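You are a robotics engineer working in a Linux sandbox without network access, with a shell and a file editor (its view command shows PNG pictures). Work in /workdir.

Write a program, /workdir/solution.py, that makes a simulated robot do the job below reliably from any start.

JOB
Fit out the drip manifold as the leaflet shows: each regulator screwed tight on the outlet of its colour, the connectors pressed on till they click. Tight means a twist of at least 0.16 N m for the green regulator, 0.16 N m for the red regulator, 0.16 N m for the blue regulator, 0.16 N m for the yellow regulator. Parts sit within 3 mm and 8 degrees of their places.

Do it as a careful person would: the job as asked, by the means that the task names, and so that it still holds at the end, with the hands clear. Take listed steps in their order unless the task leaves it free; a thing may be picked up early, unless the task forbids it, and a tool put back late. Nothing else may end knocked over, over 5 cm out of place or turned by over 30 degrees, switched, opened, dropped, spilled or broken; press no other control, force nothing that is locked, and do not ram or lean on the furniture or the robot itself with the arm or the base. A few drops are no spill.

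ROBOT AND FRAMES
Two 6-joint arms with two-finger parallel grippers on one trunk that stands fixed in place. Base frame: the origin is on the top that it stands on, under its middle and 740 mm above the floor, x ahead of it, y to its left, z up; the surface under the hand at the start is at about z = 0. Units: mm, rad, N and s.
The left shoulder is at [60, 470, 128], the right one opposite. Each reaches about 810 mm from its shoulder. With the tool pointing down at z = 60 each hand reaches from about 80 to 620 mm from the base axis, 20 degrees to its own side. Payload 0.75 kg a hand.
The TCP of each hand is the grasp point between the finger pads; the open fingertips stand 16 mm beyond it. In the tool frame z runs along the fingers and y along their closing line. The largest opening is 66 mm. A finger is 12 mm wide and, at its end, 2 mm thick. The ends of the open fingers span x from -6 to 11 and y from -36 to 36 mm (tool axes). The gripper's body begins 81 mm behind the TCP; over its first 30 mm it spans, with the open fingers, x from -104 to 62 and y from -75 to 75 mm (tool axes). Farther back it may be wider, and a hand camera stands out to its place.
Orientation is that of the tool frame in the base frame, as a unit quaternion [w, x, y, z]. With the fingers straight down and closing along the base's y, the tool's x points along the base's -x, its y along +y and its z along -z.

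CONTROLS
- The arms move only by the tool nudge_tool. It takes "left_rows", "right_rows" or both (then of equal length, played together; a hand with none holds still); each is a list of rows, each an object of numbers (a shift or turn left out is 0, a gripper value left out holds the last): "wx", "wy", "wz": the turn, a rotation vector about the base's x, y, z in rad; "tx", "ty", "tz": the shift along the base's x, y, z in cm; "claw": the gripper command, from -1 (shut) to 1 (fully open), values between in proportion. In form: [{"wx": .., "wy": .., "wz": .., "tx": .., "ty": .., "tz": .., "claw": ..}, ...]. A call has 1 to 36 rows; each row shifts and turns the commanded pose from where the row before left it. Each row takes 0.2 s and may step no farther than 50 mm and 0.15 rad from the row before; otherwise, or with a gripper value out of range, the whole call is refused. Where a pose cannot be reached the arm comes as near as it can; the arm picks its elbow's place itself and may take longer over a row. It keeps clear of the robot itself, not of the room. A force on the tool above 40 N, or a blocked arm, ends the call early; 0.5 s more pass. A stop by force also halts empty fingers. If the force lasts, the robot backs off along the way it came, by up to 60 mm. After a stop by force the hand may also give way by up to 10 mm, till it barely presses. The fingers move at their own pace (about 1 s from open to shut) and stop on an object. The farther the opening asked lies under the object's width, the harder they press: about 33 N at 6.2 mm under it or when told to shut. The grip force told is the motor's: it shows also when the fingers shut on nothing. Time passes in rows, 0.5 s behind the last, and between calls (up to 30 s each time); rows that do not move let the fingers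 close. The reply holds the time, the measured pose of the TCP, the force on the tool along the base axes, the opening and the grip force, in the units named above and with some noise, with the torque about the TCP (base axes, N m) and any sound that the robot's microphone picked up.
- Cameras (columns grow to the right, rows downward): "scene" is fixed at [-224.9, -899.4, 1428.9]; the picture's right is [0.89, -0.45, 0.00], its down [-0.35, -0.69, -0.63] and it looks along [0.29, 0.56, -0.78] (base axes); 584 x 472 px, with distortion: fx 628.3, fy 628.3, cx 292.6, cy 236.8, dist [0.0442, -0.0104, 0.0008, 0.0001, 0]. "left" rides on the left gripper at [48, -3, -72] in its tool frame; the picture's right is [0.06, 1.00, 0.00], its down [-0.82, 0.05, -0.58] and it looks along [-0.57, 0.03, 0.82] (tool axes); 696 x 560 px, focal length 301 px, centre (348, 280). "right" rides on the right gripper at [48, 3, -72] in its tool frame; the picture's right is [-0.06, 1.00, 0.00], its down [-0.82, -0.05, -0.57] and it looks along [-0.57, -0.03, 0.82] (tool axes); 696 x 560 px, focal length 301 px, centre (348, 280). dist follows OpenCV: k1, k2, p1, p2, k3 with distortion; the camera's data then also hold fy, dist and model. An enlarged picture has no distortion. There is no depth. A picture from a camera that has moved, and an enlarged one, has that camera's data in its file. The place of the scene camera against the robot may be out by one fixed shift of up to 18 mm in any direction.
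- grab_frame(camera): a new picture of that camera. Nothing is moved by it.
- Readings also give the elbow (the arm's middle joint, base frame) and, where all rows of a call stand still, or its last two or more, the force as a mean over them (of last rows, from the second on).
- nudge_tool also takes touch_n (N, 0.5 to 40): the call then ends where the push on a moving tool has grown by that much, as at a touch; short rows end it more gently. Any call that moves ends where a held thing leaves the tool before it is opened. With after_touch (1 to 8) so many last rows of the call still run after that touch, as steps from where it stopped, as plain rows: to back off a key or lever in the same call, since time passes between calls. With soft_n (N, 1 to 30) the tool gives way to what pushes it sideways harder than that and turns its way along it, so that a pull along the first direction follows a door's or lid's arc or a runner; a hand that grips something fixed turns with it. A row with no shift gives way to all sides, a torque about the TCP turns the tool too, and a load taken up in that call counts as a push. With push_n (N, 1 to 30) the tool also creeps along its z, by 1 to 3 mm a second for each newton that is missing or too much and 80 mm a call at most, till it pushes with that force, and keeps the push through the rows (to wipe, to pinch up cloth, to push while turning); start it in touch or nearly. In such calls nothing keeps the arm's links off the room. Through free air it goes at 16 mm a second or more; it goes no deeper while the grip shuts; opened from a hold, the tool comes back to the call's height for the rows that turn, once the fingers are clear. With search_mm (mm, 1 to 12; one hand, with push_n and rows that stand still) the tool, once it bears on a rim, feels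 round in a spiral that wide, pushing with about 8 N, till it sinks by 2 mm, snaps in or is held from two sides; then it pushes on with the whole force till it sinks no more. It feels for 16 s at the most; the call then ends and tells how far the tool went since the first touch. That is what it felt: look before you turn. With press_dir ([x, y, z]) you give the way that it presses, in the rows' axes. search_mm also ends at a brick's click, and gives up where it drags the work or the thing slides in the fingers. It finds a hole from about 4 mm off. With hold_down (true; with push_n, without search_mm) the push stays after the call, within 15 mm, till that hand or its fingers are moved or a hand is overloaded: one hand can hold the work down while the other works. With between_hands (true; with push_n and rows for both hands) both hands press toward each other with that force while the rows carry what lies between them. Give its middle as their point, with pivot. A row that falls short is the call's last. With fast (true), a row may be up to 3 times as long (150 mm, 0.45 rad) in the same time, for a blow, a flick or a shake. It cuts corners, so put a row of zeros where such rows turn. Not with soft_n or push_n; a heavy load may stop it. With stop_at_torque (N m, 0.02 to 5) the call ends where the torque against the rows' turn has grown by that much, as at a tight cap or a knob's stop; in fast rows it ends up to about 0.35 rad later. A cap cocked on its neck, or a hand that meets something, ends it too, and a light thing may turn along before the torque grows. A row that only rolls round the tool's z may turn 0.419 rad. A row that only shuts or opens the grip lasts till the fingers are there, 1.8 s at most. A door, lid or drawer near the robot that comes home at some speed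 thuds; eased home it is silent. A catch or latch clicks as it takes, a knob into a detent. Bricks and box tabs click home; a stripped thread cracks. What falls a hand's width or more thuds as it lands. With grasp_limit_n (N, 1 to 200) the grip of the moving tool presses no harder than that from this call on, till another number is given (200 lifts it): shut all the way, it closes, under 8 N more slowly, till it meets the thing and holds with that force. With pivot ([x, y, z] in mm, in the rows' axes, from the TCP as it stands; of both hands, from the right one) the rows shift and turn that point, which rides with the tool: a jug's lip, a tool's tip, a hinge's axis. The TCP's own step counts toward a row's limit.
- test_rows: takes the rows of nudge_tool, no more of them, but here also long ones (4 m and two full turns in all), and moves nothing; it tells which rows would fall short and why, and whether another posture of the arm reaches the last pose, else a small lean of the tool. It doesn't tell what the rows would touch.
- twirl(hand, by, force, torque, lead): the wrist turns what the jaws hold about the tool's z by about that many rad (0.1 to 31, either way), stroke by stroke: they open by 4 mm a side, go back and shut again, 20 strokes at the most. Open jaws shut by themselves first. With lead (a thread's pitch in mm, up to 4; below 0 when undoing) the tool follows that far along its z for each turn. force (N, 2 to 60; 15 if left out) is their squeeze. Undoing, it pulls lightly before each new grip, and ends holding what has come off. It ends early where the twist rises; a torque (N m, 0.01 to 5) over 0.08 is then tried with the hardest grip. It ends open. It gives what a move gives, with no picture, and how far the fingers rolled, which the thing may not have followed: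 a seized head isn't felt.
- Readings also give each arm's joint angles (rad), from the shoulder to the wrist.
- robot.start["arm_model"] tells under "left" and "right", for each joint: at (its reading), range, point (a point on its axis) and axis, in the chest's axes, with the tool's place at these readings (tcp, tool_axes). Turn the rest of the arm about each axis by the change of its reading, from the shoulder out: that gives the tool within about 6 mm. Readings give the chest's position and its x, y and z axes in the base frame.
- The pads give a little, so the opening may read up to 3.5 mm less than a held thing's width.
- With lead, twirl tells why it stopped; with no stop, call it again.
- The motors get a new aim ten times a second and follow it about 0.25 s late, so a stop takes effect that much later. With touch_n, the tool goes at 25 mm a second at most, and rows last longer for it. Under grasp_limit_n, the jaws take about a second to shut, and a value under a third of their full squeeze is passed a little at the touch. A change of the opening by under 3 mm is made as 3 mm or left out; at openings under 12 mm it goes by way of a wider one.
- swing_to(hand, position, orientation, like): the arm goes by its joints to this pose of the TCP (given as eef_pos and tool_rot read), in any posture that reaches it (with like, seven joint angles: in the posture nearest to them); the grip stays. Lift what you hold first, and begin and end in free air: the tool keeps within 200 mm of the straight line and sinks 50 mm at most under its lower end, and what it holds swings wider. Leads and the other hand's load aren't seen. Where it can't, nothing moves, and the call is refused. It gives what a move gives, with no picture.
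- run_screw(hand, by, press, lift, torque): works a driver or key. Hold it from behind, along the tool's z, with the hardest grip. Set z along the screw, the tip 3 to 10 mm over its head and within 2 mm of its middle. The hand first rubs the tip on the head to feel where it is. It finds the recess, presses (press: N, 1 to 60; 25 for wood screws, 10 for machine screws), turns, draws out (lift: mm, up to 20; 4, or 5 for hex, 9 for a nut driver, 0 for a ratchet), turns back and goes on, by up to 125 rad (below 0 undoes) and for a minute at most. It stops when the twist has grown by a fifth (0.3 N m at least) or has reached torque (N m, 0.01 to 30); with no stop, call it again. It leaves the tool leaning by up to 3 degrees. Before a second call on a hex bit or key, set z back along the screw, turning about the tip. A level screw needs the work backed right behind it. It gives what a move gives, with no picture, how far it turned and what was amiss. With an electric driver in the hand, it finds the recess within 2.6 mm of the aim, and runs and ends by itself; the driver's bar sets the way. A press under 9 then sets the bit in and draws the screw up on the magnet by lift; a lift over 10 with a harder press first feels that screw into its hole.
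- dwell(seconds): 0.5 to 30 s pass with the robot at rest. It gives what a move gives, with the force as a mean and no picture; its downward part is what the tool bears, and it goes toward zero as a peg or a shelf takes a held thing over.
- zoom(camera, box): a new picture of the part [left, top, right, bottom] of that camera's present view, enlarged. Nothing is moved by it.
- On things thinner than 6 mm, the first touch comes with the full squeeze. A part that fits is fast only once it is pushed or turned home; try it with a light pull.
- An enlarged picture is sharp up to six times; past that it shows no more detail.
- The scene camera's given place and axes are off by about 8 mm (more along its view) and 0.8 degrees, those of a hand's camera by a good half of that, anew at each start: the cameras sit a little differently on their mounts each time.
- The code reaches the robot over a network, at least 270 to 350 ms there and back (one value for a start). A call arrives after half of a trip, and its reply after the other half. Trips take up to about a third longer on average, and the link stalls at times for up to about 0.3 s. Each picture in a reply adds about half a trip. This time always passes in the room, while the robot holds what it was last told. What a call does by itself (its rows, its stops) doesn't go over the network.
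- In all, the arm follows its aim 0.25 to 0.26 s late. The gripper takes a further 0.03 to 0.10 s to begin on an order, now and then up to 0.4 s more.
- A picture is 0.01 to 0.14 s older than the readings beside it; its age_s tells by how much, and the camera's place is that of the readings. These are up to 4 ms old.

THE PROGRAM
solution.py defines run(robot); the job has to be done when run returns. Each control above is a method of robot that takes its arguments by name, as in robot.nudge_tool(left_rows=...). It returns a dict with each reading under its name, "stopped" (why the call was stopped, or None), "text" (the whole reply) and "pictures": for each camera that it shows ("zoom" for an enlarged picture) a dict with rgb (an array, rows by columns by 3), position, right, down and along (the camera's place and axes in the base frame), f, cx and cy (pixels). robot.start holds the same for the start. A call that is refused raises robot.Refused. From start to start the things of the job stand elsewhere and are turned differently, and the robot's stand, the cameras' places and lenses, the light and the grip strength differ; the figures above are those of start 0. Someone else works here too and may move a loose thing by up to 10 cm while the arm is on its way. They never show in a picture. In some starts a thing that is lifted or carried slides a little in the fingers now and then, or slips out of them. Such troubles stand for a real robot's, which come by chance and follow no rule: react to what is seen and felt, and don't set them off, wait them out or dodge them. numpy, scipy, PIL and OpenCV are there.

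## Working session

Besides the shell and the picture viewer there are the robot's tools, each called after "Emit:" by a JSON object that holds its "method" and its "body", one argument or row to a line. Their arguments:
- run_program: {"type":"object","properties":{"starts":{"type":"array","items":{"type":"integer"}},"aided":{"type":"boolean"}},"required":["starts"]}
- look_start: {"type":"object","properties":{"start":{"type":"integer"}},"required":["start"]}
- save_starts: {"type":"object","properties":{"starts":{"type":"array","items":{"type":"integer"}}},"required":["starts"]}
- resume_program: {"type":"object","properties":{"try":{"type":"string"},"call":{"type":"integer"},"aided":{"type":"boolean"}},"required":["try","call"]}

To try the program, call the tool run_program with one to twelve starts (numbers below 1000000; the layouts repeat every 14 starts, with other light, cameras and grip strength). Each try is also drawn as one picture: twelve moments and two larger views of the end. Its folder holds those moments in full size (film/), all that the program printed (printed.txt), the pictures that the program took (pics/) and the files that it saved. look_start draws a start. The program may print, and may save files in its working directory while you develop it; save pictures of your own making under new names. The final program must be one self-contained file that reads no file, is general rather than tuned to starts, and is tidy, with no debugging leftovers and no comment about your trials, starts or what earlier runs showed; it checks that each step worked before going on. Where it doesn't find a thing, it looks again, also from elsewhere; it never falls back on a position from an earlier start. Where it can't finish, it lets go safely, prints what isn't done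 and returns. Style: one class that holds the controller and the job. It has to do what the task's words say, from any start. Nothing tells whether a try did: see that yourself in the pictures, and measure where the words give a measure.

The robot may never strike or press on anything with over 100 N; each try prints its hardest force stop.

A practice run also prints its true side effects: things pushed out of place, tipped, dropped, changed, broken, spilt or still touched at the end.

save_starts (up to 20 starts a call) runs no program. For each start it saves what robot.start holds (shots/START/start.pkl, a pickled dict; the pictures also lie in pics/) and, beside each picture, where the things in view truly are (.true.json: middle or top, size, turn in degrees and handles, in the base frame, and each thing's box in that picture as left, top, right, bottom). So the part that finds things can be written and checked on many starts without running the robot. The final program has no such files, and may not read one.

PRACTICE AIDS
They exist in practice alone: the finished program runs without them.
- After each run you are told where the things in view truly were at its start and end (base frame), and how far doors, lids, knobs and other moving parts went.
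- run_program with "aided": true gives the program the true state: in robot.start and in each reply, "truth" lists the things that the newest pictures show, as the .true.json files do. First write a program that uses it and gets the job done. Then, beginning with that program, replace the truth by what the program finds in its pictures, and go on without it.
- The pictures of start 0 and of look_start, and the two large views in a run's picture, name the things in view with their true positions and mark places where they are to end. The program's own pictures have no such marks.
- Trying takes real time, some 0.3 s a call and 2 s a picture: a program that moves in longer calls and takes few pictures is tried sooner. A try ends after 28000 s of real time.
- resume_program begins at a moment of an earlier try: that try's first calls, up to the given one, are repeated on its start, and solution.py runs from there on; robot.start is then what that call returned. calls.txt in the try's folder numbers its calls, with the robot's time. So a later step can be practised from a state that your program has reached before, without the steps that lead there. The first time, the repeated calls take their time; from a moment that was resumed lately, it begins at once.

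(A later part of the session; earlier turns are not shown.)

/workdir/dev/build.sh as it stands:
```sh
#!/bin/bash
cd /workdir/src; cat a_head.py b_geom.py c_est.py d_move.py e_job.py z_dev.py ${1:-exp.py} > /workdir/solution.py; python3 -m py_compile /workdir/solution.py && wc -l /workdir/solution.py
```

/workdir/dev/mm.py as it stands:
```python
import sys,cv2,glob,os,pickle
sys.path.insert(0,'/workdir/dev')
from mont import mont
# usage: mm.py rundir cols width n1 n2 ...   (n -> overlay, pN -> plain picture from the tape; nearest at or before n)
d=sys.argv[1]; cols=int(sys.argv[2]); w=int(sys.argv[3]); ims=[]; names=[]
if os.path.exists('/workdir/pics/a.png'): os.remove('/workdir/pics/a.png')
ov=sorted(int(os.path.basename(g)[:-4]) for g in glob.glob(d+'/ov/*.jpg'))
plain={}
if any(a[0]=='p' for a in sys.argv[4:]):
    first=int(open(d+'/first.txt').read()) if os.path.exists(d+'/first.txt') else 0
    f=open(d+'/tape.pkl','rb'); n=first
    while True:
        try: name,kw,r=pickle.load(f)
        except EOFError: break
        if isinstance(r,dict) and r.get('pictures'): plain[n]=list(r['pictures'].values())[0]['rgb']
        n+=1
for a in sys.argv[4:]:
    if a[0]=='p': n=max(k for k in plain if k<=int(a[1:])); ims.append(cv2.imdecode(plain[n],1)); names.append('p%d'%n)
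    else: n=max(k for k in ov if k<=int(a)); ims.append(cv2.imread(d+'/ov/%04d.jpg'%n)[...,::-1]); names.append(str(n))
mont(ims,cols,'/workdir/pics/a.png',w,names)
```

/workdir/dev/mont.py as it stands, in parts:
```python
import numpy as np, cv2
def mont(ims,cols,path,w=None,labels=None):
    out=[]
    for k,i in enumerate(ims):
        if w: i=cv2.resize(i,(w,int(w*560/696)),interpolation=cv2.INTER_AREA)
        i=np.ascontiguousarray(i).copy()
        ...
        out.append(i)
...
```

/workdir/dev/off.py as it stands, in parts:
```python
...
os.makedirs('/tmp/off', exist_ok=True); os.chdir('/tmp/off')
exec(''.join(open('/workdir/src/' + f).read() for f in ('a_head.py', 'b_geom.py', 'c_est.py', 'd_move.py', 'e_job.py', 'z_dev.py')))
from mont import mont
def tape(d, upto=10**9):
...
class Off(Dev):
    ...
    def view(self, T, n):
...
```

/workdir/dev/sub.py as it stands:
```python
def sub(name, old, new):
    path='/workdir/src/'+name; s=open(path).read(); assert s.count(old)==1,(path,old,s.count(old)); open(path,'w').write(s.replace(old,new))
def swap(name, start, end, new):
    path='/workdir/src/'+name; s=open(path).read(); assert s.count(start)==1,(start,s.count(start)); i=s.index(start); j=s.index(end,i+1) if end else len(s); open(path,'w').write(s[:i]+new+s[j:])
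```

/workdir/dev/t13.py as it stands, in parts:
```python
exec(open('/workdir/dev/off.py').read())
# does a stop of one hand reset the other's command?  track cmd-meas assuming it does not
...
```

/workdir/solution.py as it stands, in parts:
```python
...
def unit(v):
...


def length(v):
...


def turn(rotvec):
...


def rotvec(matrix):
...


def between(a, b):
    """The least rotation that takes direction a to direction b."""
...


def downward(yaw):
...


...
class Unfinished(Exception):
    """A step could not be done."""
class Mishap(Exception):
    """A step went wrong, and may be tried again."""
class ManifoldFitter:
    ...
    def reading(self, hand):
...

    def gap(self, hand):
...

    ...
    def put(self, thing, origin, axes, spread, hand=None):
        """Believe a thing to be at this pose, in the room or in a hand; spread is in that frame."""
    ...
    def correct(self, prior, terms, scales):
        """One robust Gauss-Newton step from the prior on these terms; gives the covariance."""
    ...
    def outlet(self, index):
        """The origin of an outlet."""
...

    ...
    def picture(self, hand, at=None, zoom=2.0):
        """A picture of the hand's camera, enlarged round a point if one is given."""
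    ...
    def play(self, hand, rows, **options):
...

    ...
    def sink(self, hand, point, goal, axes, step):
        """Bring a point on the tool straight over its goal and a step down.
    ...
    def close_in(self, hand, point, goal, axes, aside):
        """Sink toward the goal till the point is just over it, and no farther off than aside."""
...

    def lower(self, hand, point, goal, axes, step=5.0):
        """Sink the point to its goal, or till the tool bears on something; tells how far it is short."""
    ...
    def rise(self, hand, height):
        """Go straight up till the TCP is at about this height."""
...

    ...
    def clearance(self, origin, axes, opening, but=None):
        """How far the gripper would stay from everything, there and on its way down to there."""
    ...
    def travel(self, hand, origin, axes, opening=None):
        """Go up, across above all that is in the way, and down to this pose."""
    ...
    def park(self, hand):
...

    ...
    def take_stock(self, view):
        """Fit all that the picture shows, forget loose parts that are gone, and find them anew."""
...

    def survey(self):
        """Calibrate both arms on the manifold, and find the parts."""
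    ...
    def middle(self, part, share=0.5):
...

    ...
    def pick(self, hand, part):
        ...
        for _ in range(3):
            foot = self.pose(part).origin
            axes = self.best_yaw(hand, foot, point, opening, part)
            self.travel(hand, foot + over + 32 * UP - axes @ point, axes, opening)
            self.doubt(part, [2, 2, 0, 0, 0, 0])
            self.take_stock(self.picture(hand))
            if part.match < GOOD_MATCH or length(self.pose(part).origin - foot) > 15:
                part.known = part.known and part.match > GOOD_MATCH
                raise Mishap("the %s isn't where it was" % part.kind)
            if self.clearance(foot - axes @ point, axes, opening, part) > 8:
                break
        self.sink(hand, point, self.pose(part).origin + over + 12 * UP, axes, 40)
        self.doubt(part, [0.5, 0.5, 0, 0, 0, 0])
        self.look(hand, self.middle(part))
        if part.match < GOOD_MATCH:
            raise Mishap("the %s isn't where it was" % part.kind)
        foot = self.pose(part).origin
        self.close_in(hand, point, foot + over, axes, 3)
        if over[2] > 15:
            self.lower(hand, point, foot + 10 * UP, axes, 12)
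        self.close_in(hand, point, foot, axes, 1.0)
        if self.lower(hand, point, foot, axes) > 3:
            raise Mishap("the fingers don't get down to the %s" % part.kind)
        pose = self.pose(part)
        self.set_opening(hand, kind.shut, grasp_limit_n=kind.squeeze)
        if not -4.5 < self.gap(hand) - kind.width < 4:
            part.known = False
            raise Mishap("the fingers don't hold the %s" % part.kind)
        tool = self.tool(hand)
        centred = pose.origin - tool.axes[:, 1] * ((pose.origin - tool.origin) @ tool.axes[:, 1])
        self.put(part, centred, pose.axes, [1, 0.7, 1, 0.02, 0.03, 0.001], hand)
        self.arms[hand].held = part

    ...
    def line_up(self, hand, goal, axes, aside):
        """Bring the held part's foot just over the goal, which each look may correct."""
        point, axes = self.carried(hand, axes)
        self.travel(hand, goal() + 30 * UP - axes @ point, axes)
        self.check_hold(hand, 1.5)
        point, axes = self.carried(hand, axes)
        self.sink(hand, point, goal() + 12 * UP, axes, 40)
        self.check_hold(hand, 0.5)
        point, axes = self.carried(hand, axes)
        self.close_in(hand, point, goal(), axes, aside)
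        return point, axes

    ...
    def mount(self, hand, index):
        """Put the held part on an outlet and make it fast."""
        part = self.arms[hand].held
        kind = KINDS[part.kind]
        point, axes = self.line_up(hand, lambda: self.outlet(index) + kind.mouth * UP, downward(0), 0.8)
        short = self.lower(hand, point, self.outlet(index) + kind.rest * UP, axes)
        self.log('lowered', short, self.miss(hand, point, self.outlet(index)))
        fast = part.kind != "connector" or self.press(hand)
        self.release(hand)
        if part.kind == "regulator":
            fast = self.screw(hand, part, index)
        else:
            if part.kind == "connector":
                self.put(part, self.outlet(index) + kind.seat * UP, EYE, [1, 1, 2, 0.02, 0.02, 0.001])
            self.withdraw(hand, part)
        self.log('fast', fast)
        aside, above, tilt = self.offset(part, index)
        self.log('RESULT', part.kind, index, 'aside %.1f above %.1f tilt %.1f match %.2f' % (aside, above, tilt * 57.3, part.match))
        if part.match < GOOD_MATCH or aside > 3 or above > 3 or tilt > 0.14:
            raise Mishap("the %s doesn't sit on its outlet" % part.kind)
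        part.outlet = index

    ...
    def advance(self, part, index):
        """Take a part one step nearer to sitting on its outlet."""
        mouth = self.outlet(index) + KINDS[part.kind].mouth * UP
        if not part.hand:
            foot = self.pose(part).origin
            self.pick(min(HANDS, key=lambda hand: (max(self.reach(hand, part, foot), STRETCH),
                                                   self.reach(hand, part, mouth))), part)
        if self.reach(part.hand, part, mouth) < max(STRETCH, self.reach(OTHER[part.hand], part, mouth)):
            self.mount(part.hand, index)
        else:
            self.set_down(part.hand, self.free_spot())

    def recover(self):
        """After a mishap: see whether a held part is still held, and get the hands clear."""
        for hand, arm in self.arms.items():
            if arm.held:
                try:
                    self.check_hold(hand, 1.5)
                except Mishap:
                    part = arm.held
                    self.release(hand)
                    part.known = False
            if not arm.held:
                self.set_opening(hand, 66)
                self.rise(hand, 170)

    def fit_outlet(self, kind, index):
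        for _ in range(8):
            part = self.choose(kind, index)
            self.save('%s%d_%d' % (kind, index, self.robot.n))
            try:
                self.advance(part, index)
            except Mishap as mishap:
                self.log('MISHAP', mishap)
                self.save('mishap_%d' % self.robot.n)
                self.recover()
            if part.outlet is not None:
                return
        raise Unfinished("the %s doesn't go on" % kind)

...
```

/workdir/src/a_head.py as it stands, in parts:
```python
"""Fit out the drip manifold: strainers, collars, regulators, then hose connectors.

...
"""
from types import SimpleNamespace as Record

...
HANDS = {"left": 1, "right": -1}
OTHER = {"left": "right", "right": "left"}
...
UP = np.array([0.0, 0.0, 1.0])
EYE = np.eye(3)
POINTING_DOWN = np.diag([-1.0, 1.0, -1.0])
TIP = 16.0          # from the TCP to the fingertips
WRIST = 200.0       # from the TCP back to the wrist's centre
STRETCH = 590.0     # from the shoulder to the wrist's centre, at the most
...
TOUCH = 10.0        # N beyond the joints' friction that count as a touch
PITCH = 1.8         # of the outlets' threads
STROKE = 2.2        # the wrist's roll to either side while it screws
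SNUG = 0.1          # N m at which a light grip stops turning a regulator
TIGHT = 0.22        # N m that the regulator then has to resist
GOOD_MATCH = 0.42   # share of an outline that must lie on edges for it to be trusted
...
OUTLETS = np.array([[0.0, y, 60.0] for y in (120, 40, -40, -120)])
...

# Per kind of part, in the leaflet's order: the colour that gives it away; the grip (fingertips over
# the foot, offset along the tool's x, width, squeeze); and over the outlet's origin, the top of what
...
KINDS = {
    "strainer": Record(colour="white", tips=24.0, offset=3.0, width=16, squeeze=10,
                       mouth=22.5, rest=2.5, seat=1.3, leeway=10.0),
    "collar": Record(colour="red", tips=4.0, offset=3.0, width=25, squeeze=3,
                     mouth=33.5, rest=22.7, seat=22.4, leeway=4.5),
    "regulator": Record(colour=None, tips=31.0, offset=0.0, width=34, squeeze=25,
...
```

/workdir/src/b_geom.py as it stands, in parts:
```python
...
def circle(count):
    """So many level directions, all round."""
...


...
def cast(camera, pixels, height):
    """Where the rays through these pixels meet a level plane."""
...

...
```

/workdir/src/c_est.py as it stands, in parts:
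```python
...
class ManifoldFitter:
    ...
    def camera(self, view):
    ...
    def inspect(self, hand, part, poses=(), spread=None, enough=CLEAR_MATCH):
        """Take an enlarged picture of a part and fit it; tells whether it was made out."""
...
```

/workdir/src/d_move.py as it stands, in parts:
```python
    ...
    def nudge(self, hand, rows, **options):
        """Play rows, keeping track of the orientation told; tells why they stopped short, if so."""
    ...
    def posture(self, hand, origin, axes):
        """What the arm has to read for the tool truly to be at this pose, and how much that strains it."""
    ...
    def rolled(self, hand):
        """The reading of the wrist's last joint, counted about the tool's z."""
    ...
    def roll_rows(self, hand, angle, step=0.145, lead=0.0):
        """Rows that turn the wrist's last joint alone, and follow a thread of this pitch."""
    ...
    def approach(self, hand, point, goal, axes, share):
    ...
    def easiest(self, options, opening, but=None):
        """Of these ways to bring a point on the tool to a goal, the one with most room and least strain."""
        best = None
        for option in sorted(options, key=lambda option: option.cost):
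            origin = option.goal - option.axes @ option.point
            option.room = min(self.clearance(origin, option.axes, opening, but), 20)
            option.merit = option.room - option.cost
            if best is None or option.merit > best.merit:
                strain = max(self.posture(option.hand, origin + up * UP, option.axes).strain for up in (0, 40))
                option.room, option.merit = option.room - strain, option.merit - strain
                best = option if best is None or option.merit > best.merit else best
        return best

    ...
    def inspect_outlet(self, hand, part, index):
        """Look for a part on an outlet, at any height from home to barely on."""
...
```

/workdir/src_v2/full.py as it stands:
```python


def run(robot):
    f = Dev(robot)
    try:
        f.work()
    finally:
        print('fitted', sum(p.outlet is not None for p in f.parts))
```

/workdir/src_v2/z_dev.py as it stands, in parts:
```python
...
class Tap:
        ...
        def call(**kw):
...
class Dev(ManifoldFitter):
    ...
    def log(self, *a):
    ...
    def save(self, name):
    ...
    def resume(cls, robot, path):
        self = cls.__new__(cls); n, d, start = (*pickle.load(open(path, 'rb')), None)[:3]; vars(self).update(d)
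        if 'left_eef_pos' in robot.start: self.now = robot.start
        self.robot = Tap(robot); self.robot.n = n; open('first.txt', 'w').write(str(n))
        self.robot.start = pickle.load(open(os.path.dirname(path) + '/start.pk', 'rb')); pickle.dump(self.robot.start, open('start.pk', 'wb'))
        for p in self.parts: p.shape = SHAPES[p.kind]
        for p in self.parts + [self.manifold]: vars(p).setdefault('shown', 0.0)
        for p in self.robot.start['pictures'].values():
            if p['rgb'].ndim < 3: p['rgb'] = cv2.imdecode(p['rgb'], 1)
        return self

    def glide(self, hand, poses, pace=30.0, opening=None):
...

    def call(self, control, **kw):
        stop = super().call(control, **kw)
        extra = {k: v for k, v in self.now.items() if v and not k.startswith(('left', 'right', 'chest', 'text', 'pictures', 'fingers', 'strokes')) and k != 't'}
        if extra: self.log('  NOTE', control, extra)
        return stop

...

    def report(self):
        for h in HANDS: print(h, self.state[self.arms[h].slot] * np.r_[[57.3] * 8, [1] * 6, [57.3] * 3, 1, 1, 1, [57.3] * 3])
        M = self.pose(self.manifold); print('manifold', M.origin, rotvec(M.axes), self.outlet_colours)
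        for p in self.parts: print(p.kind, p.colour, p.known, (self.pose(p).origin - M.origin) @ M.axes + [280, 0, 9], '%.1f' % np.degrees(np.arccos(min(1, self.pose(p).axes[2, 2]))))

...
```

```bash
cd /workdir; cat > src/e_job.py <<'EOF'

    # ---- taking a part ----

    def stands(self, part):
        return self.pose(part).axes[2, 2] > 0.85

    def overreach(self, hand, part, index):
        """Above 0 where an outlet is too far for this hand, and nearer to the other."""
        kind = KINDS[part.kind]
        wrist = self.outlet(index) + (kind.mouth + kind.tips + TIP + WRIST + 25) * UP - self.chest
        own, other = (length(wrist - self.arms[side].model["point"][1]) for side in (hand, OTHER[hand]))
        return own - max(STRETCH, other)

    def grips(self, hand, part):
        """The ways to grip a part: along its axis or, where it lies, best leaning toward its top."""
        kind, pose = KINDS[part.kind], self.pose(part)
        axis = pose.axes[:, 2]
        if self.stands(part):
            point = np.array([kind.offset, 0, TIP + kind.tips])
            return [Record(hand=hand, point=point, goal=pose.origin, cost=3 * abs(yaw),
                           axes=between(UP, axis) @ downward(yaw)) for yaw in YAWS]
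        point = np.array([3.0, 0, TIP - part.shape.radius / 2])
        goal, heading = pose.origin + max(kind.tips, 7) * axis, np.arctan2(axis[1], axis[0])
        return [Record(hand=hand, point=point, goal=goal, cost=cost,
                       axes=turn(lean * unit(np.cross(UP, axis))) @ downward(heading + yaw))
                for lean, yaw, cost in ((LEAN, 0, 0), (0, 0, 15), (0, np.pi, 16))]

    def best_grip(self, part, index):
        """The easiest grip on a part, by the nearer hand unless only the other reaches the outlet."""
        options = []
        for hand, side in HANDS.items():
            for option in self.grips(hand, part):
                option.cost += 6 * (self.overreach(hand, part, index) > 0) - side * self.outlet(index)[1] / 100
                options.append(option)
        return self.easiest(options, KINDS[part.kind].width + 22, part)

    def same_grip(self, grip, part):
        """That grip, on the part as it is now believed to be."""
        return min(self.grips(grip.hand, part), key=lambda option: length(option.axes - grip.axes))

    def level_with(self, part, grip):
        """The goal of a grip, raised till the fingertips are level with the top of the part."""
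        pose = self.pose(part)
        top = pose.origin[2] + max(0, part.shape.height * pose.axes[2, 2]) + part.shape.radius * length(pose.axes[:2, 2])
        return grip.goal + UP * (top - (grip.goal + grip.axes @ (TIP * UP - grip.point))[2])

    def make_out(self, hand, part):
        """Fit a loose part in an enlarged picture; one that lies is tried either way round."""
        pose = self.pose(part)
        if self.stands(part):
            seen = self.inspect(hand, part)
        else:
            reverse = self.middle(part, 1), pose.axes @ POINTING_DOWN
            seen = self.inspect(hand, part, [reverse], [2, 2, 1, 0.04, 0.04, 0.05], enough=1)
        if not seen:
            part.known = False
            raise Mishap("the %s isn't where it was" % part.kind)

    def hover(self, part, index):
        """Bring a hand over a part till a look from there bears out the grip chosen; gives that."""
        opening = KINDS[part.kind].width + 22
        for _ in range(3):
            grip = self.best_grip(part, index)
            if grip.room < -10:
                raise Unfinished("the hands can't get at the %s" % part.kind)
            self.park(OTHER[grip.hand])
            self.travel(grip.hand, self.level_with(part, grip) + 32 * UP - grip.axes @ grip.point, grip.axes, opening)
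            self.doubt(part, [2, 2, 0, 0, 0, 0])
            self.take_stock(self.picture(grip.hand))
            if part.match < GOOD_MATCH or not self.stands(part):
                self.make_out(grip.hand, part)
            same = self.same_grip(grip, part)
            room = self.clearance(same.goal - same.axes @ same.point, same.axes, opening, part)
            if length(same.goal - grip.goal) < 15 and length(same.axes - grip.axes) < 0.4 and room > min(8, grip.room - 3):
                return same
        raise Mishap("the %s doesn't stay put" % part.kind)

    def pick(self, part, index):
        """Come down round a part and grip it."""
        grip = self.hover(part, index)
        hand = grip.hand
        self.approach(hand, grip.point, self.level_with(part, grip), grip.axes, 0.55)
        self.doubt(part, [0.5, 0.5, 0, 0, 0, 0])
        self.make_out(hand, part)
        grip, before = self.same_grip(grip, part), grip
        if length(grip.axes - before.axes) > 0.4:
            raise Mishap("the %s lies otherwise than it seemed" % part.kind)
        level = self.level_with(part, grip)
        self.close_in(hand, grip.point, level, grip.axes, 3)
        if level[2] > grip.goal[2] + 15:
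            self.lower(hand, grip.point, grip.goal + 10 * UP, grip.axes, 12)
        self.close_in(hand, grip.point, grip.goal, grip.axes, 1.0)
        if self.lower(hand, grip.point, grip.goal, grip.axes) > 3:
            raise Mishap("the fingers don't get down to the %s" % part.kind)
        self.grasp(hand, part)

    def shut(self, hand, part, squeeze):
        """Shut the fingers on a part; tells whether they stop at about its width."""
        width = KINDS[part.kind].width
        for _ in range(3):
            self.set_opening(hand, 0, grasp_limit_n=squeeze)
            if self.gap(hand) < width + 4:
                break
        return 0.6 * width < self.gap(hand) < width + 4

    def grasp(self, hand, part):
        arm, pose = self.arms[hand], self.pose(part)
        if not self.shut(hand, part, KINDS[part.kind].squeeze):
            part.known = False
            raise Mishap("the fingers don't hold the %s" % part.kind)
        tool = self.tool(hand)
        centred = pose.origin - tool.axes[:, 1] * ((pose.origin - tool.origin) @ tool.axes[:, 1])
        part.hand, arm.held, arm.tries = hand, part, 0
        self.put(part, centred, pose.axes, [1, 0.7, 1, 0.02, 0.03, 0.001])

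    # ---- carrying it ----

    def check_hold(self, hand, doubt):
        """See how the held part sits in the fingers now: it may have slid or tipped."""
        part, tool = self.arms[hand].held, self.tool(hand)
        if self.gap(hand) < 6:
            raise Mishap("the %s has left the fingers" % part.kind)
        pose, pads = self.pose(part), tool.origin + 0.8 * TIP * tool.axes[:, 2]
        tips = [turn(angle * tool.axes[:, 1]) for angle in (0, 0.15, -0.15, 0.3, -0.3, 0.5, -0.5)]
        poses = [(pads + tip @ (pose.origin - pads) - slide * UP, tip @ pose.axes)
                 for tip in tips for slide in (-5, 0, 4, 8, 13)]
        self.doubt(part, doubt * np.array([0.7, 0.2, 0.7, 0.005, 0.02, 0]))
        self.inspect(hand, part, poses, [2, 0.7, 2, 0.03, 0.07, 0.001], enough=0.6)

    def carried(self, hand, axes, way):
        """The held part's foot in the tool's frame, and the nearest orientation that points it this way.

        A collar needn't be quite upright where that takes a great lean: it falls flat by itself.
        """
        part = self.arms[hand].held
        lean = rotvec(between(axes @ self.tool(hand).axes.T @ self.pose(part).axes[:, 2], way))
        if part.kind == "collar" and way is UP and length(lean) > 0.45:
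            lean = 0.45 * unit(lean)
        return self.state[part.slot][:3].copy(), turn(lean) @ axes

    def slant(self, hand):
        """The angle between the held part's axis and the tool's."""
        return np.arccos(np.clip(-self.tool(hand).axes[:, 2] @ self.pose(self.arms[hand].held).axes[:, 2], -1, 1))

    def line_up(self, hand, goal, base, way, aside):
        """Bring the held part's foot just over the goal, which each look may correct."""
        point, axes = self.carried(hand, base, way)
        self.travel(hand, goal() + 32 * UP - axes @ point, axes)
        for doubt, share in ((1.5, 0.5), (0.5, 0)):
            slant = self.slant(hand)
            self.check_hold(hand, doubt)
            if abs(self.slant(hand) - slant) > 0.2:
                raise Mishap("the %s has tipped in the fingers" % self.arms[hand].held.kind)
            point, axes = self.carried(hand, base, way)
            if share:
                self.approach(hand, point, goal(), axes, share)
        self.close_in(hand, point, goal(), axes, aside)
        return point, axes

    def release(self, hand):
        """Count the held part as being left where it is."""
        part = self.arms[hand].held
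        pose = self.pose(part)
        part.hand = self.arms[hand].held = None
        self.put(part, pose.origin, pose.axes, [1, 1, 1.5, 0.03, 0.03, 0.001])

    def withdraw(self, hand, part):
        """Open the fingers and lift them off the part."""
        self.set_opening(hand, KINDS[part.kind].width + 24)
        self.rise(hand, self.middle(part, 1)[2] + part.shape.radius * (not self.stands(part)) + TIP + 15)

    def set_down(self, hand):
        """Stand the held part on the table where both hands reach it; or, where it is held crosswise,
        lay it down so that it can be taken with a lean."""
        part, side = self.arms[hand].held, HANDS[hand]
        if self.slant(hand) < np.pi / 2 - LEAN + 0.25:
            way, height, across = UP, 0.0, (0, 30, -30, 60, -60, 130 * side, 200 * side)
        else:
            way, height, across = -side * EYE[1], part.shape.radius, (230 * side, 290 * side, 350 * side)
        options = []
        for yaw in YAWS[::2]:
            point, axes = self.carried(hand, downward(yaw), way)
            options += [Record(hand=hand, point=point, axes=axes, base=downward(yaw), cost=3 * abs(yaw) + number,
                               goal=np.array([self.pose(self.manifold).origin[0] - 138, y, height]))
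                        for number, y in enumerate(across)]
        spot = self.easiest(options, KINDS[part.kind].width + 24)
        self.park(OTHER[hand])
        point, axes = self.line_up(hand, lambda: spot.goal, spot.base, way, 4)
        self.lower(hand, point, spot.goal - UP, axes, 4)
        self.release(hand)
        self.put(part, np.r_[self.pose(part).origin[:2], height], between(UP, way),
                 [1.5, 1.5, 0.5, 0.001, 0.001, 0.001] if way is UP else [4, 2, 1, 0.04, 0.04, 0.1])
        self.withdraw(hand, part)
        self.make_out(hand, part)

    # ---- fitting it ----

    def offset(self, part, index):
        """How far a part is beside an outlet's axis and above its seat there, and its tilt."""
        pose = self.pose(part)
        offset = pose.origin - self.outlet(index)
        return length(offset[:2]), offset[2] - KINDS[part.kind].seat, np.arccos(min(1, pose.axes[2, 2]))

    def is_on(self, part, index, leeway):
        aside, above, tilt = self.offset(part, index)
        return aside < 3.5 and -4 < above < leeway and tilt < 0.17

    def is_next(self, part, index):
        """Whether this outlet is ready for the part."""
        fitted = sum(other.outlet == index for other in self.parts)
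        colour = KINDS[part.kind].colour or self.outlet_colours[index]
        return part.outlet is None and fitted == list(KINDS).index(part.kind) and part.colour == colour

    def settle(self, part, index):
        """Count a part as fitted; from now on it rides on the manifold."""
        part.outlet = index
        self.put(part, self.outlet(index) + KINDS[part.kind].seat * UP, EYE, [0.6, 0.6, 0.7, 0.015, 0.015, 0.001])

    def centre_on(self, hand, part):
        """Set the open fingers square round a part that stands on an outlet."""
        kind, tool = KINDS[part.kind], self.tool(hand)
        point, axes = np.array([0, 0, TIP + kind.tips]), between(tool.axes[:, 2], -UP) @ tool.axes
        foot = self.pose(part).origin
        for _ in range(4):
            miss = self.miss(hand, point, foot)
            if abs(miss[2]) > 4:
                self.glide(hand, [(foot - axes @ point, axes)], 4)
            elif length(miss[:2]) > 1.2 or length(self.tool(hand).axes[:2, 2]) > 0.025:
                self.sink(hand, point, foot, axes, 0)

    def stroke(self, hand, part, way):
        """Turn a regulator on (way 1) or off (-1) as far as the wrist goes; tells whether it got tight."""
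        self.set_opening(hand, KINDS[part.kind].width + 14)
        self.play(hand, self.roll_rows(hand, -way * STROKE - self.rolled(hand)))
        self.doubt(self.manifold, [0.3, 0.3, 0, 0, 0, 0.002])
        self.doubt(part, [0.5, 0.5, 1.5, 0.01, 0.01, 0])
        self.inspect(hand, part)
        self.centre_on(hand, part)
        if not self.shut(hand, part, 10 if way > 0 else 200):
            raise Mishap("the fingers don't hold the regulator")
        if way < 0:
            self.play(hand, self.roll_rows(hand, -2 * STROKE, lead=PITCH))
        elif self.nudge(hand, self.roll_rows(hand, 2 * STROKE - 0.4, lead=PITCH), stop_at_torque=SNUG):
            self.set_opening(hand, 0, grasp_limit_n=200)
            rows = self.roll_rows(hand, min(1.0, STROKE - self.rolled(hand)), 0.03, PITCH)
            return "torque" in (self.nudge(hand, rows, stop_at_torque=TIGHT) or "")
        return False

    def screw(self, hand, part, index):
        """Screw on a regulator that stands on its thread; one that jams too high is backed off."""
        turned = 0
        for _ in range(18):
            turned += 1
            if self.stroke(hand, part, 1):
                self.set_opening(hand, KINDS[part.kind].width + 14)
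                self.inspect_outlet(hand, part, index)
                if self.is_on(part, index, KINDS[part.kind].leeway):
                    return True
                for _ in range(min(turned, 6)):
                    self.stroke(hand, part, -1)
                turned = 0
        return False

    def press(self, hand):
        """Push the held connector home; tells whether it has clicked."""
        part = self.arms[hand].held
        for force in (26, 30, 30):
            if not part.clicked:
                self.nudge(hand, [{"tz": 0.0}] * 8, push_n=force, press_dir=(-UP).tolist())
        return part.clicked

    def fasten(self, hand, index):
        """Make fast the held part, which is on an outlet, let go and see that it sits."""
        part = self.arms[hand].held
        if part.kind == "connector" and not self.press(hand):
            raise Mishap("the connector doesn't click")
        if part.kind == "regulator":
            self.nudge(hand, [{"tz": -0.2}] * 4, touch_n=3)
        self.release(hand)
        fast = part.kind != "regulator" or self.screw(hand, part, index)
        self.withdraw(hand, part)
        seen = self.inspect_outlet(hand, part, index)
        self.log('RESULT', part.kind, index, np.array(self.offset(part, index)) * [1, 1, 57.3], '%.2f' % part.match, fast)
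        if fast and (self.is_on(part, index, KINDS[part.kind].leeway) if seen else part.kind != "collar"):
            self.settle(part, index)
        else:
            part.known = seen
            raise Mishap("the %s doesn't sit on its outlet" % part.kind)

    def mount(self, hand, index):
        """Put the held part on an outlet."""
        kind = KINDS[self.arms[hand].held.kind]
        self.arms[hand].tries += 1
        self.park(OTHER[hand])
        point, axes = self.line_up(hand, lambda: self.outlet(index) + kind.mouth * UP, downward(0), UP, 0.8)
        short = self.lower(hand, point, self.outlet(index) + kind.rest * UP, axes)
        self.log('lowered', short, self.miss(hand, point, self.outlet(index)))
        if short > (kind.mouth - kind.rest) / 2:
            raise Mishap("the %s doesn't go onto its outlet" % self.arms[hand].held.kind)
        self.fasten(hand, index)

    # ---- the job ----

    def choose(self, index):
        """The next part for this outlet: one in a hand, or else the nearest; the missing are sought first."""
        if not any(arm.held for arm in self.arms.values()):
            for part in self.parts:
                if not part.known and part.searches < 2:
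                    self.search(part)
                if part.known:
                    part.searches = 0
        parts = [part for part in self.parts if part.known and self.is_next(part, index)]
        if not parts:
            raise Mishap("the part for it isn't to be found")
        return min(parts, key=lambda part: (not part.hand, length(self.pose(part).origin - self.outlet(index))))

    def advance(self, part, index):
        """Take a part one step nearer to sitting on its outlet."""
        kind = KINDS[part.kind]
        if not part.hand:
            if part.kind in ("strainer", "collar") and self.is_on(part, index, kind.leeway):
                return self.settle(part, index)
            in_place = part.kind in ("regulator", "connector") and self.is_on(part, index, kind.rest - kind.seat + 4)
            self.pick(part, index)
            if in_place:
                return self.fasten(part.hand, index)
        if self.overreach(part.hand, part, index) > 0 or self.slant(part.hand) > 0.25 or self.arms[part.hand].tries > 1:
            return self.set_down(part.hand)
        return self.mount(part.hand, index)

    def recover(self):
        """After a mishap: see whether a held part is still held, and get the hands clear."""
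        self.now = self.robot.dwell(seconds=1.5)
        for hand, arm in self.arms.items():
            part = arm.held
            if part and (self.gap(hand) < 6 or part.clicked):
                self.release(hand)
                part.known = part.clicked
            if not arm.held and self.gap(hand) < 45:
                self.set_opening(hand, 50)
            for _ in range(2):
                with suppress(Mishap):
                    self.rise(hand, 200)

    def fit_outlet(self, index):
        """Put the next part on an outlet."""
        reason = "it takes too many tries"
        for _ in range(10):
            self.save('step%d_%d' % (index, self.robot.n))
            try:
                part = self.choose(index)
                self.advance(part, index)
                if part.outlet is not None:
                    return
            except Mishap as mishap:
                reason = str(mishap)
                self.log('MISHAP', mishap)
                self.save('mishap_%d' % self.robot.n)
                self.recover()
        raise Unfinished(reason)

    def put_away(self):
        """Set down what the hands still hold."""
        for hand, arm in self.arms.items():
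            for _ in range(3):
                try:
                    if arm.held:
                        self.set_down(hand)
                except Mishap:
                    self.recover()

    def work(self):
        self.survey()
        outlets = sorted(range(len(OUTLETS)), key=lambda index: abs(self.outlet(index)[1] - self.chest[1]))
        for kind in KINDS:
            for index in list(outlets):
                try:
                    self.fit_outlet(index)
                except Unfinished as reason:
                    print("Not done: the %s outlet, from its %s on: %s." % (self.outlet_colours[index], kind, reason))
                    outlets.remove(index)
                    self.put_away()
        for hand in HANDS:
            self.park(hand)
EOF
cat > /tmp/e2.py <<'EOF'
from sub import *
sub('a_head.py','from types import','from contextlib import suppress\nfrom types import')
sub('a_head.py','PITCH = 1.8 ','LEAN = 0.63         # of the tool that takes a lying part\nPITCH = 1.8 ')
sub('a_head.py','''# Per kind of part''','''# Points on the gripper's body, on its camera and on the wrist, in the tool's frame.
GRIPPER_BODY = np.array([(x, y, -81) for x in (-25, 10, 45) for y in range(-75, 76, 25)]
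                        + [(x, y, z) for x in (-104, -65, 62) for y in (-30, 0, 30) for z in (-81, -111)]
                        + [(x, y, z) for x, z in ((65, -60), (30, -84)) for y in (-22, 22)]
                        + [(x, y, z) for x in (-40, 40) for y in (-40, 40) for z in (-160, -240)], float)
YAWS = np.radians(np.arange(-180, 180, 15))

# Per kind of part''')
swap('z_dev.py','    def call(self, control','    def report(self)','''    def nudge(self, hand, rows, **kw):
        before = self.reading(hand); tool = self.tool(hand); rolled = self.rolled(hand)
        stop = super().nudge(hand, rows, **kw)
        extra = {k: v for k, v in self.now.items() if v and not k.startswith(('left', 'right', 'chest', 'text', 'pictures', 'stop')) and k != 't'}
        if extra or stop: self.log('  NOTE', extra, (stop or '')[:90])
        if kw.keys() & {'stop_at_torque', 'push_n', 'touch_n'} or (len(rows) > 3 and abs(rows[0].get('wz', 0)) > 0.02 and not rows[0].get('tx')):
            now = self.tool(hand)
            self.log('    nudge', hand[0], kw, 'roll %.2f>%.2f' % (rolled, self.rolled(hand)), 'moved', now.origin - tool.origin, 'tilt', now.axes[:2, 2] * 57.3,
                     'F', self.now[hand + '_contact_force'], 'T', self.now[hand + '_ft_torque'][2], 'gap', self.gap(hand))
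        return stop

    def set_opening(self, hand, opening, **kw):
        super().set_opening(hand, opening, **kw)
        self.log('    grip', hand[0], opening, '->', self.gap(hand), self.now[hand + '_finger_force'])

    def check_hold(self, hand, doubt):
        p = self.arms[hand].held
        try:
            super().check_hold(hand, doubt)
        finally:
            self.log('  hold', self.state[p.slot][:3], (self.tool(hand).axes.T @ self.pose(p).axes)[:2, 2] * 57.3, 'gap', self.gap(hand), '%.2f' % p.match)

    def best_grip(self, part, index):
        t = time.process_time(); g = super().best_grip(part, index)
        self.log('  best grip', g.hand, 'x', g.axes[:, 0], 'room %.1f cost %.1f cpu %.2f' % (g.room, g.cost, time.process_time() - t))
        return g

    def pick(self, part, index):
        self.log('PICK', part.kind, part.colour, self.pose(part).origin, self.pose(part).axes[:, 2], 'for', index)
        super().pick(part, index)
        self.log('  picked', part.hand, self.state[part.slot][:3], (self.tool(part.hand).axes.T @ self.pose(part).axes)[:2, 2] * 57.3)

    def mount(self, hand, index):
        self.log('MOUNT', hand, index, self.outlet(index))
        super().mount(hand, index)

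    def set_down(self, hand):
        self.log('SET DOWN', hand, 'slant %.2f' % self.slant(hand))
        super().set_down(hand)

    def search(self, part):
        self.log('SEARCH', part.kind, part.colour, self.pose(part).origin)
        super().search(part)
        self.log('  searched', part.known, self.pose(part).origin, self.pose(part).axes[:, 2])

    def centre_on(self, hand, part):
        index = min(range(4), key=lambda i: length(self.outlet(i) - self.pose(part).origin))
        self.log('  stroke', np.array(self.offset(part, index)) * [1, 1, 57.3], '%.2f' % part.match, 'miss', self.miss(hand, np.array([0, 0, TIP + 31]), self.pose(part).origin), self.tool(hand).axes[:2, 2] * 57.3)
        super().centre_on(hand, part)

''')
EOF
PYTHONPATH=dev python3 /tmp/e2.py; dev/build.sh full.py; python3 -m pyflakes solution.py 2>&1 | head
```

```text
1684 /workdir/solution.py
python3.13: No module named pyflakes
```

```bash
cd /workdir; cat > /tmp/e3.py <<'EOF'
from sub import *
sub('e_job.py','''            if part.kind in ("strainer", "collar") and self.is_on(part, index, kind.leeway):''','''            if part.clicked or part.kind in ("strainer", "collar") and self.is_on(part, index, kind.leeway):''')
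sub('e_job.py','''        if fast and (self.is_on(part, index, KINDS[part.kind].leeway) if seen else part.kind != "collar"):''',
'''        if part.clicked or fast and (self.is_on(part, index, KINDS[part.kind].leeway) if seen else part.kind != "collar"):''')
sub('d_move.py','''            origin = option.goal - option.axes @ option.point
            option.room = min(''','''            if best and best.merit >= 20 - option.cost:
                break
            origin = option.goal - option.axes @ option.point
            option.room = min(''')
sub('z_dev.py','''        for p in self.parts + [self.manifold]: vars(p).setdefault('shown', 0.0)
''','')
EOF
PYTHONPATH=dev python3 /tmp/e3.py
cat >> dev/off.py <<'EOF'
_load = load
def load(run, name):
    f = _load(run, name)
    for p in f.parts + [f.manifold]:
        for k, v in dict(shown=0.0, searches=0, clicked=False).items(): vars(p).setdefault(k, v)
    for h, a in f.arms.items():
        vars(a).setdefault('told', f.reading(h)[1]); vars(a).setdefault('tries', 0)
    return f
EOF
cat > /tmp/t.py <<'EOF'
exec(open('/workdir/dev/off.py').read())
f=before('011_start1',31); f.verbose=1
for p in f.parts:
    print(p.kind,f.pose(p).origin,end=' '); f.best_grip(p,0); 
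p=f.parts[8]
for place in ([140,0,0],[500,300,9],[520,100,9],[360,60,9],[330,20,9],[120,330,0]):
    f.put(p,np.array(place,float),EYE,[1]*6); print(place,end=' '); f.best_grip(p,1)
for place in ([140,0,0],[400,100,9],[140,230,0]):
  for w in circle(8):
    f.put(p,np.array(place,float)+UP*17,between(UP,w),[1]*6); print(place,w,end=' '); g=f.best_grip(p,1)
for h in HANDS:
    print(f.rolled(h), f.reading(h)[2])
    for yaw in (-3,-2,-1,0,1,2,3):
        P=f.posture(h,np.array([300,200.*HANDS[h],100]),downward(yaw)); print(yaw,P.joints,'%.0f %.1f'%(P.stretch,P.strain))
EOF
python3 /tmp/t.py
```

```text
strainer [436.08 261.38   8.99]   best grip left x [-0.71  0.71  0.  ] room 19.9 cost 1.0 cpu 0.05
strainer [366.15 261.01   9.01]   best grip left x [-0.71  0.71 -0.  ] room 19.9 cost 1.0 cpu 0.04
strainer [224.27 260.92   9.  ]   best grip left x [-0.71  0.71  0.  ] room 19.9 cost 1.0 cpu 0.04
strainer [295.58 260.77   9.  ]   best grip left x [-0.5  -0.87 -0.  ] room 19.9 cost 1.8 cpu 0.05
collar [ 437.42 -223.74    9.  ]   best grip right x [-0.5   0.87 -0.  ] room 19.9 cost 10.5 cpu 1.21
collar [ 366.94 -223.97    8.99]   best grip right x [-0.5   0.87  0.  ] room 19.9 cost 10.5 cpu 1.21
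collar [ 296.56 -224.12    9.  ]   best grip right x [-0.5   0.87  0.  ] room 17.8 cost 10.5 cpu 1.21
collar [ 226.35 -224.21    9.  ]   best grip right x [-0.5  -0.87 -0.  ] room 17.7 cost 10.5 cpu 1.22
regulator [365.37 336.41   9.  ]   best grip left x [-1.  0.  0.] room 19.9 cost -1.4 cpu 0.02
regulator [225.07 336.22   9.  ]   best grip left x [-1.  0.  0.] room 19.9 cost -1.4 cpu 0.02
regulator [435.43 336.6    9.  ]   best grip left x [-1.  0.  0.] room 18.3 cost -1.4 cpu 0.03
regulator [294.97 336.18   9.  ]   best grip left x [-1. -0. -0.] room 19.8 cost -1.4 cpu 0.02
connector [ 437.56 -289.31    8.99]   best grip right x [-0.71  0.71  0.  ] room 19.2 cost 9.7 cpu 1.22
connector [ 367.24 -289.47    9.  ]   best grip right x [-1. -0. -0.] room 19.9 cost 7.4 cpu 1.17
connector [ 296.73 -289.49    9.01]   best grip right x [-1. -0. -0.] room 20.0 cost 7.4 cpu 1.17
connector [ 225.8 -289.3    9. ]   best grip right x [-1. -0. -0.] room 20.0 cost 7.4 cpu 1.09
[140, 0, 0]   best grip left x [-1.  0.  0.] room 20.0 cost -0.6 cpu 0.02
[500, 300, 9]   best grip left x [1. 0. 0.] room -7.3 cost 8.9 cpu 0.24
[520, 100, 9]   best grip left x [0.97 0.26 0.  ] room -68.6 cost 8.1 cpu 2.47
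[360, 60, 9]   best grip left x [-1.  0.  0.] room 19.8 cost -0.6 cpu 0.02
[330, 20, 9]   best grip left x [-1.  0.  0.] room 11.8 cost -0.6 cpu 0.07
[120, 330, 0]   best grip left x [-1.  0.  0.] room 19.9 cost -0.6 cpu 0.02
[140, 0, 0] [1. 0. 0.]   best grip left x [ 1. -0.  0.] room 18.9 cost 15.4 cpu 0.03
[140, 0, 0] [0.71 0.71 0.  ]   best grip left x [0.71 0.71 0.  ] room 14.8 cost 15.4 cpu 0.03
[140, 0, 0] [0. 1. 0.]   best grip left x [-0.   -0.81  0.59] room 19.8 cost -0.6 cpu 0.01
[140, 0, 0] [-0.71  0.71  0.  ]   best grip left x [ 0.71 -0.71  0.  ] room 5.8 cost 14.4 cpu 0.03
[140, 0, 0] [-1.  0.  0.]   best grip left x [-1.  0.  0.] room 13.8 cost 15.4 cpu 0.03
[140, 0, 0] [-0.71 -0.71  0.  ]   best grip left x [0.71 0.71 0.  ] room 5.8 cost 14.4 cpu 0.03
[140, 0, 0] [-0. -1.  0.]   best grip right x [0.   0.81 0.59] room 19.8 cost 6.6 cpu 0.06
[140, 0, 0] [ 0.71 -0.71  0.  ]   best grip left x [-0.71  0.71  0.  ] room 14.8 cost 14.4 cpu 0.06
[400, 100, 9] [1. 0. 0.]   best grip left x [-1.  0.  0.] room 19.7 cost 14.4 cpu 0.09
[400, 100, 9] [0.71 0.71 0.  ]   best grip left x [-0.71 -0.71  0.  ] room 20.0 cost 14.4 cpu 0.02
[400, 100, 9] [0. 1. 0.]   best grip left x [-0. -1.  0.] room 20.0 cost 14.4 cpu 0.02
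[400, 100, 9] [-0.71  0.71  0.  ]   best grip left x [-0.71  0.71  0.  ] room 20.0 cost 15.4 cpu 0.07
[400, 100, 9] [-1.  0.  0.]   best grip left x [ 1. -0.  0.] room 19.8 cost 14.4 cpu 0.02
[400, 100, 9] [-0.71 -0.71  0.  ]   best grip left x [-0.71 -0.71  0.  ] room 20.0 cost 15.4 cpu 0.03
[400, 100, 9] [-0. -1.  0.]   best grip right x [0.   0.81 0.59] room 20.0 cost 6.6 cpu 0.05
[400, 100, 9] [ 0.71 -0.71  0.  ]   best grip left x [-0.71  0.71  0.  ] room 20.0 cost 14.4 cpu 0.09
[140, 230, 0] [1. 0. 0.]   best grip left x [-1.  0.  0.] room 19.9 cost 14.4 cpu 0.02
[140, 230, 0] [0.71 0.71 0.  ]   best grip left x [-0.71 -0.71  0.  ] room 19.8 cost 14.4 cpu 0.02
[140, 230, 0] [0. 1. 0.]   best grip left x [-0. -1.  0.] room 19.8 cost 14.4 cpu 0.02
[140, 230, 0] [-0.71  0.71  0.  ]   best grip left x [ 0.57 -0.57  0.59] room 19.9 cost -0.6 cpu 0.02
[140, 230, 0] [-1.  0.  0.]   best grip left x [ 0.81 -0.    0.59] room 19.9 cost -0.6 cpu 0.01
[140, 230, 0] [-0.71 -0.71  0.  ]   best grip left x [0.57 0.57 0.59] room 19.9 cost -0.6 cpu 0.01
[140, 230, 0] [-0. -1.  0.]   best grip left x [0.   0.81 0.59] room 19.9 cost -0.6 cpu 0.01
[140, 230, 0] [ 0.71 -0.71  0.  ]   best grip left x [ 0.71 -0.71  0.  ] room 20.0 cost 15.4 cpu 0.03
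-0.569 [0.49 0.2  1.35 0.01 1.62 0.57]
-3 [ 0.82  0.1   1.88  0.    1.18 -2.11] 404 0.1
-2 [ 0.82  0.1   1.88  0.    1.18 -1.12] 404 0.1
-1 [ 0.82  0.1   1.88  0.    1.18 -0.12] 404 0.0
0 [0.82 0.1  1.88 0.01 1.18 0.88] 404 0.1
1 [0.82 0.1  1.88 0.01 1.18 1.88] 404 0.0
2 [0.82 0.1  1.88 0.   1.18 2.88] 404 3.1
3 [ 0.82  0.1   1.88  0.    1.18 -2.4 ] 404 0.1
0.506 [ 0.45 -0.53  2.09  0.09  1.59  0.51]
-3 [ 0.81  0.1   1.89  0.08  1.16 -2.4 ] 402 0.0
-2 [0.81 0.1  1.89 0.08 1.16 2.88] 402 3.0
-1 [0.81 0.1  1.89 0.08 1.16 1.88] 402 0.0
0 [0.81 0.1  1.89 0.08 1.16 0.88] 402 0.0
1 [ 0.81  0.1   1.89  0.08  1.16 -0.12] 402 0.0
2 [ 0.81  0.1   1.89  0.08  1.16 -1.11] 402 0.0
3 [ 0.81  0.1   1.89  0.08  1.16 -2.12] 402 0.0
```

```bash
cd /workdir; ls shots | head -30; python3 - <<'EOF'
import json,glob
for s in (0,1,2):
    for f in glob.glob('/workdir/shots/%d/pics/*scene*.true.json'%s):
        d=json.load(open(f))
        L=d if isinstance(d,list) else d.get('things',d)
        for t in L:
            if not any(k in str(t.get('name','')) for k in ('strainer','collar','regulator','connector')): print(s,t)
EOF
grep -h -B1 -A3 -E "isn't where it was" runs/011_start6/log.txt | head -20; python3 dev/mm.py runs/011_start1 3 600 p3 p5 p7 p14 p16 p18 >/dev/null
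```

```text
0
1
10
11
12
13
2
3
4
5
6
7
8
9
[548 1308]    try regulator yellow 0.22 [120.1  -56.42   0.  ]
[548 1308] MISHAP the regulator isn't where it was
[548 1308] checkpoint mishap_548
[549 1310]     grip l 66 -> 65.7 0.0
[550 1312]     grip r 66 -> 66.0 0.0
--
[700 1680]    try collar red 0.94 [115.18 -75.37   0.  ]
[700 1680] MISHAP the connector isn't where it was
[700 1680] checkpoint mishap_700
[701 1682]   NOTE nudge_tool {'stops so far': '1, the hardest at 42 N'}
[701 1682]     grip l 66 -> 65.9 0.1
```

View /workdir/pics/a.png

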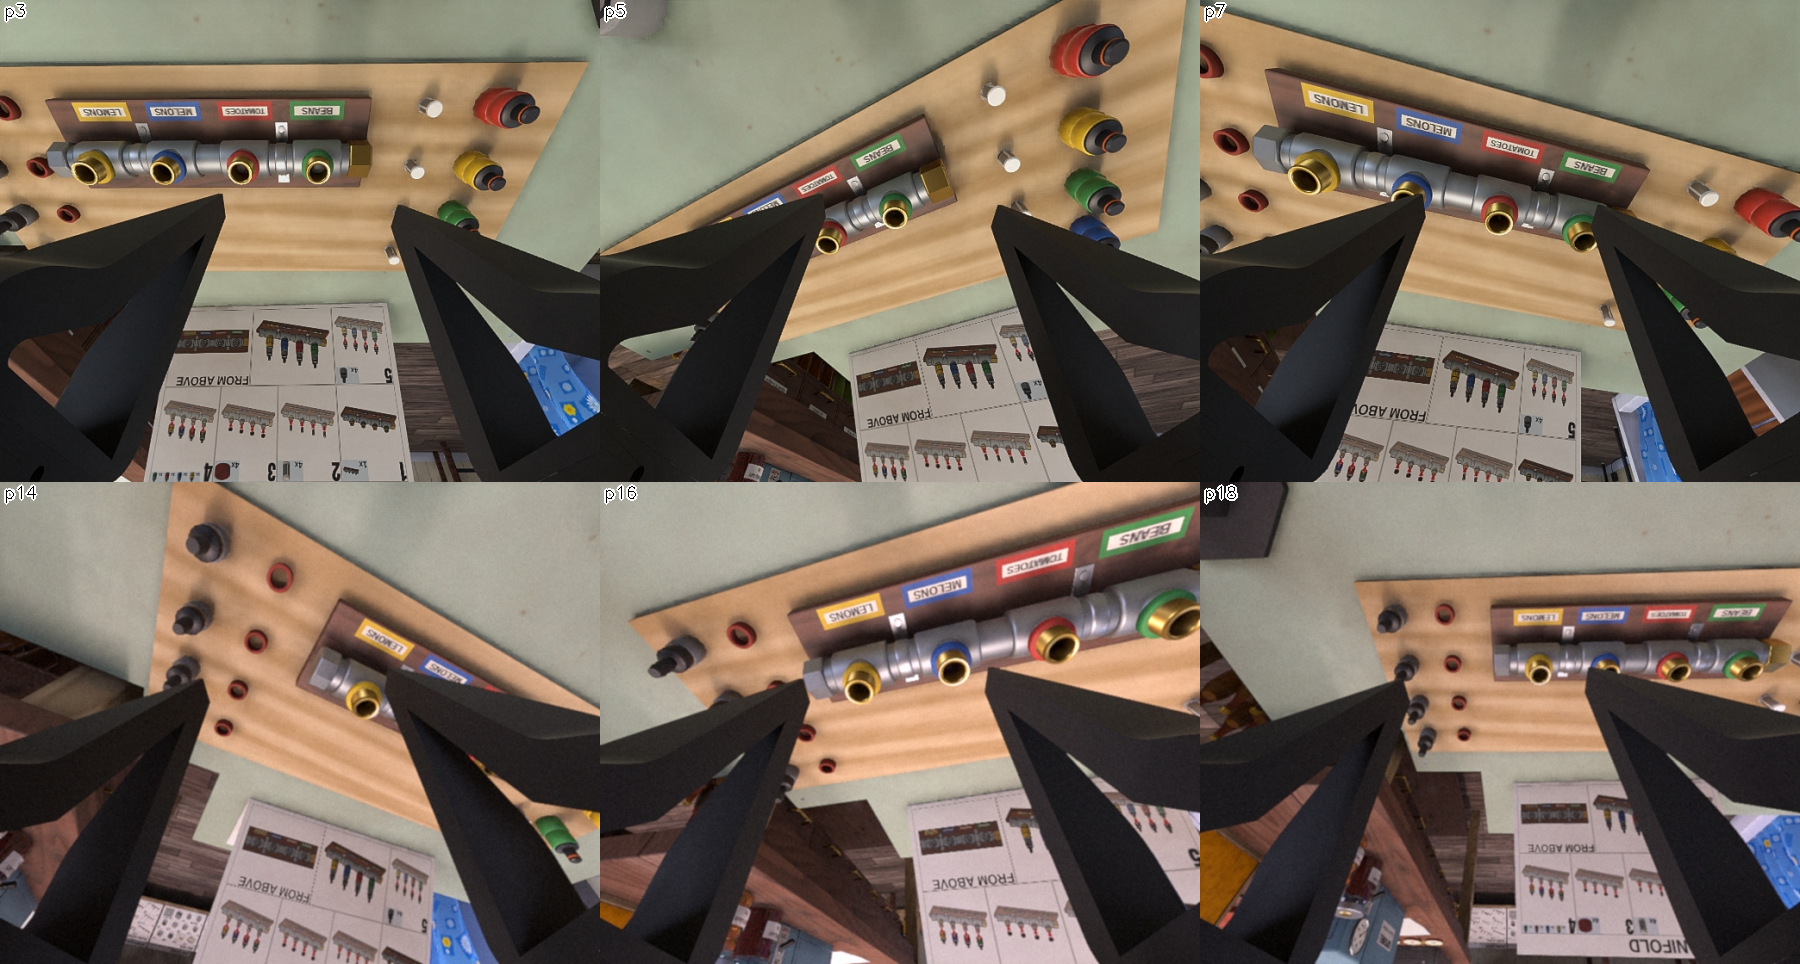

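```bash
cd /workdir; cat > /tmp/t.py <<'EOF'
exec(open('/workdir/dev/off.py').read())
f=before('011_start1',31); T=tape('011_start1',31); s=696/600
rays={}
for n,pts in {3:dict(br=(388,303)),7:dict(br=(380,352)),5:dict(bl=(250,352)),18:dict(bl=(315,301),tl=(308,470)),16:dict(bl=(308,323)),14:dict(bl=(250,319),br=(433,374))}.items():
    v=f.view(T,n); c=f.camera(v)
    for k,p in pts.items():
        q=cast(c,np.array([p])*s,0)[0]; print(n,k,q); rays.setdefault(k,[]).append((c.eye,unit(np.r_[(np.array(p)*s-c.centre)/c.f,1]@c.axes.T)))
for k,R in rays.items():
    if len(R)>1:
        A=sum(EYE-np.outer(d,d) for e,d in R); b=sum((EYE-np.outer(d,d))@e for e,d in R); print(k,np.linalg.solve(A,b))
    else:
        e,d=R[0]; print([e+d*(x-e[0])/d[0] for x in (600,650,700)])
print(f.pose(f.manifold).origin)
EOF
python3 /tmp/t.py
```

```text
3 br [575.19 290.48   0.  ]
7 br [574.73 287.56   0.  ]
5 bl [ 589.86 -127.48    0.  ]
18 bl [ 596.43 -127.01    0.  ]
18 tl [2332.63 -156.29    0.  ]
16 bl [ 594.44 -130.75    0.  ]
14 bl [ 604.47 -128.6     0.  ]
14 br [578.38 291.76   0.  ]
br [576.51 289.87  -0.29]
bl [ 593.64 -129.08    1.87]
[array([ 600.  , -142.83,  287.22]), array([ 650.  , -143.22,  278.93]), array([ 700.  , -143.61,  270.64])]
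[275.74  16.25   9.  ]
```

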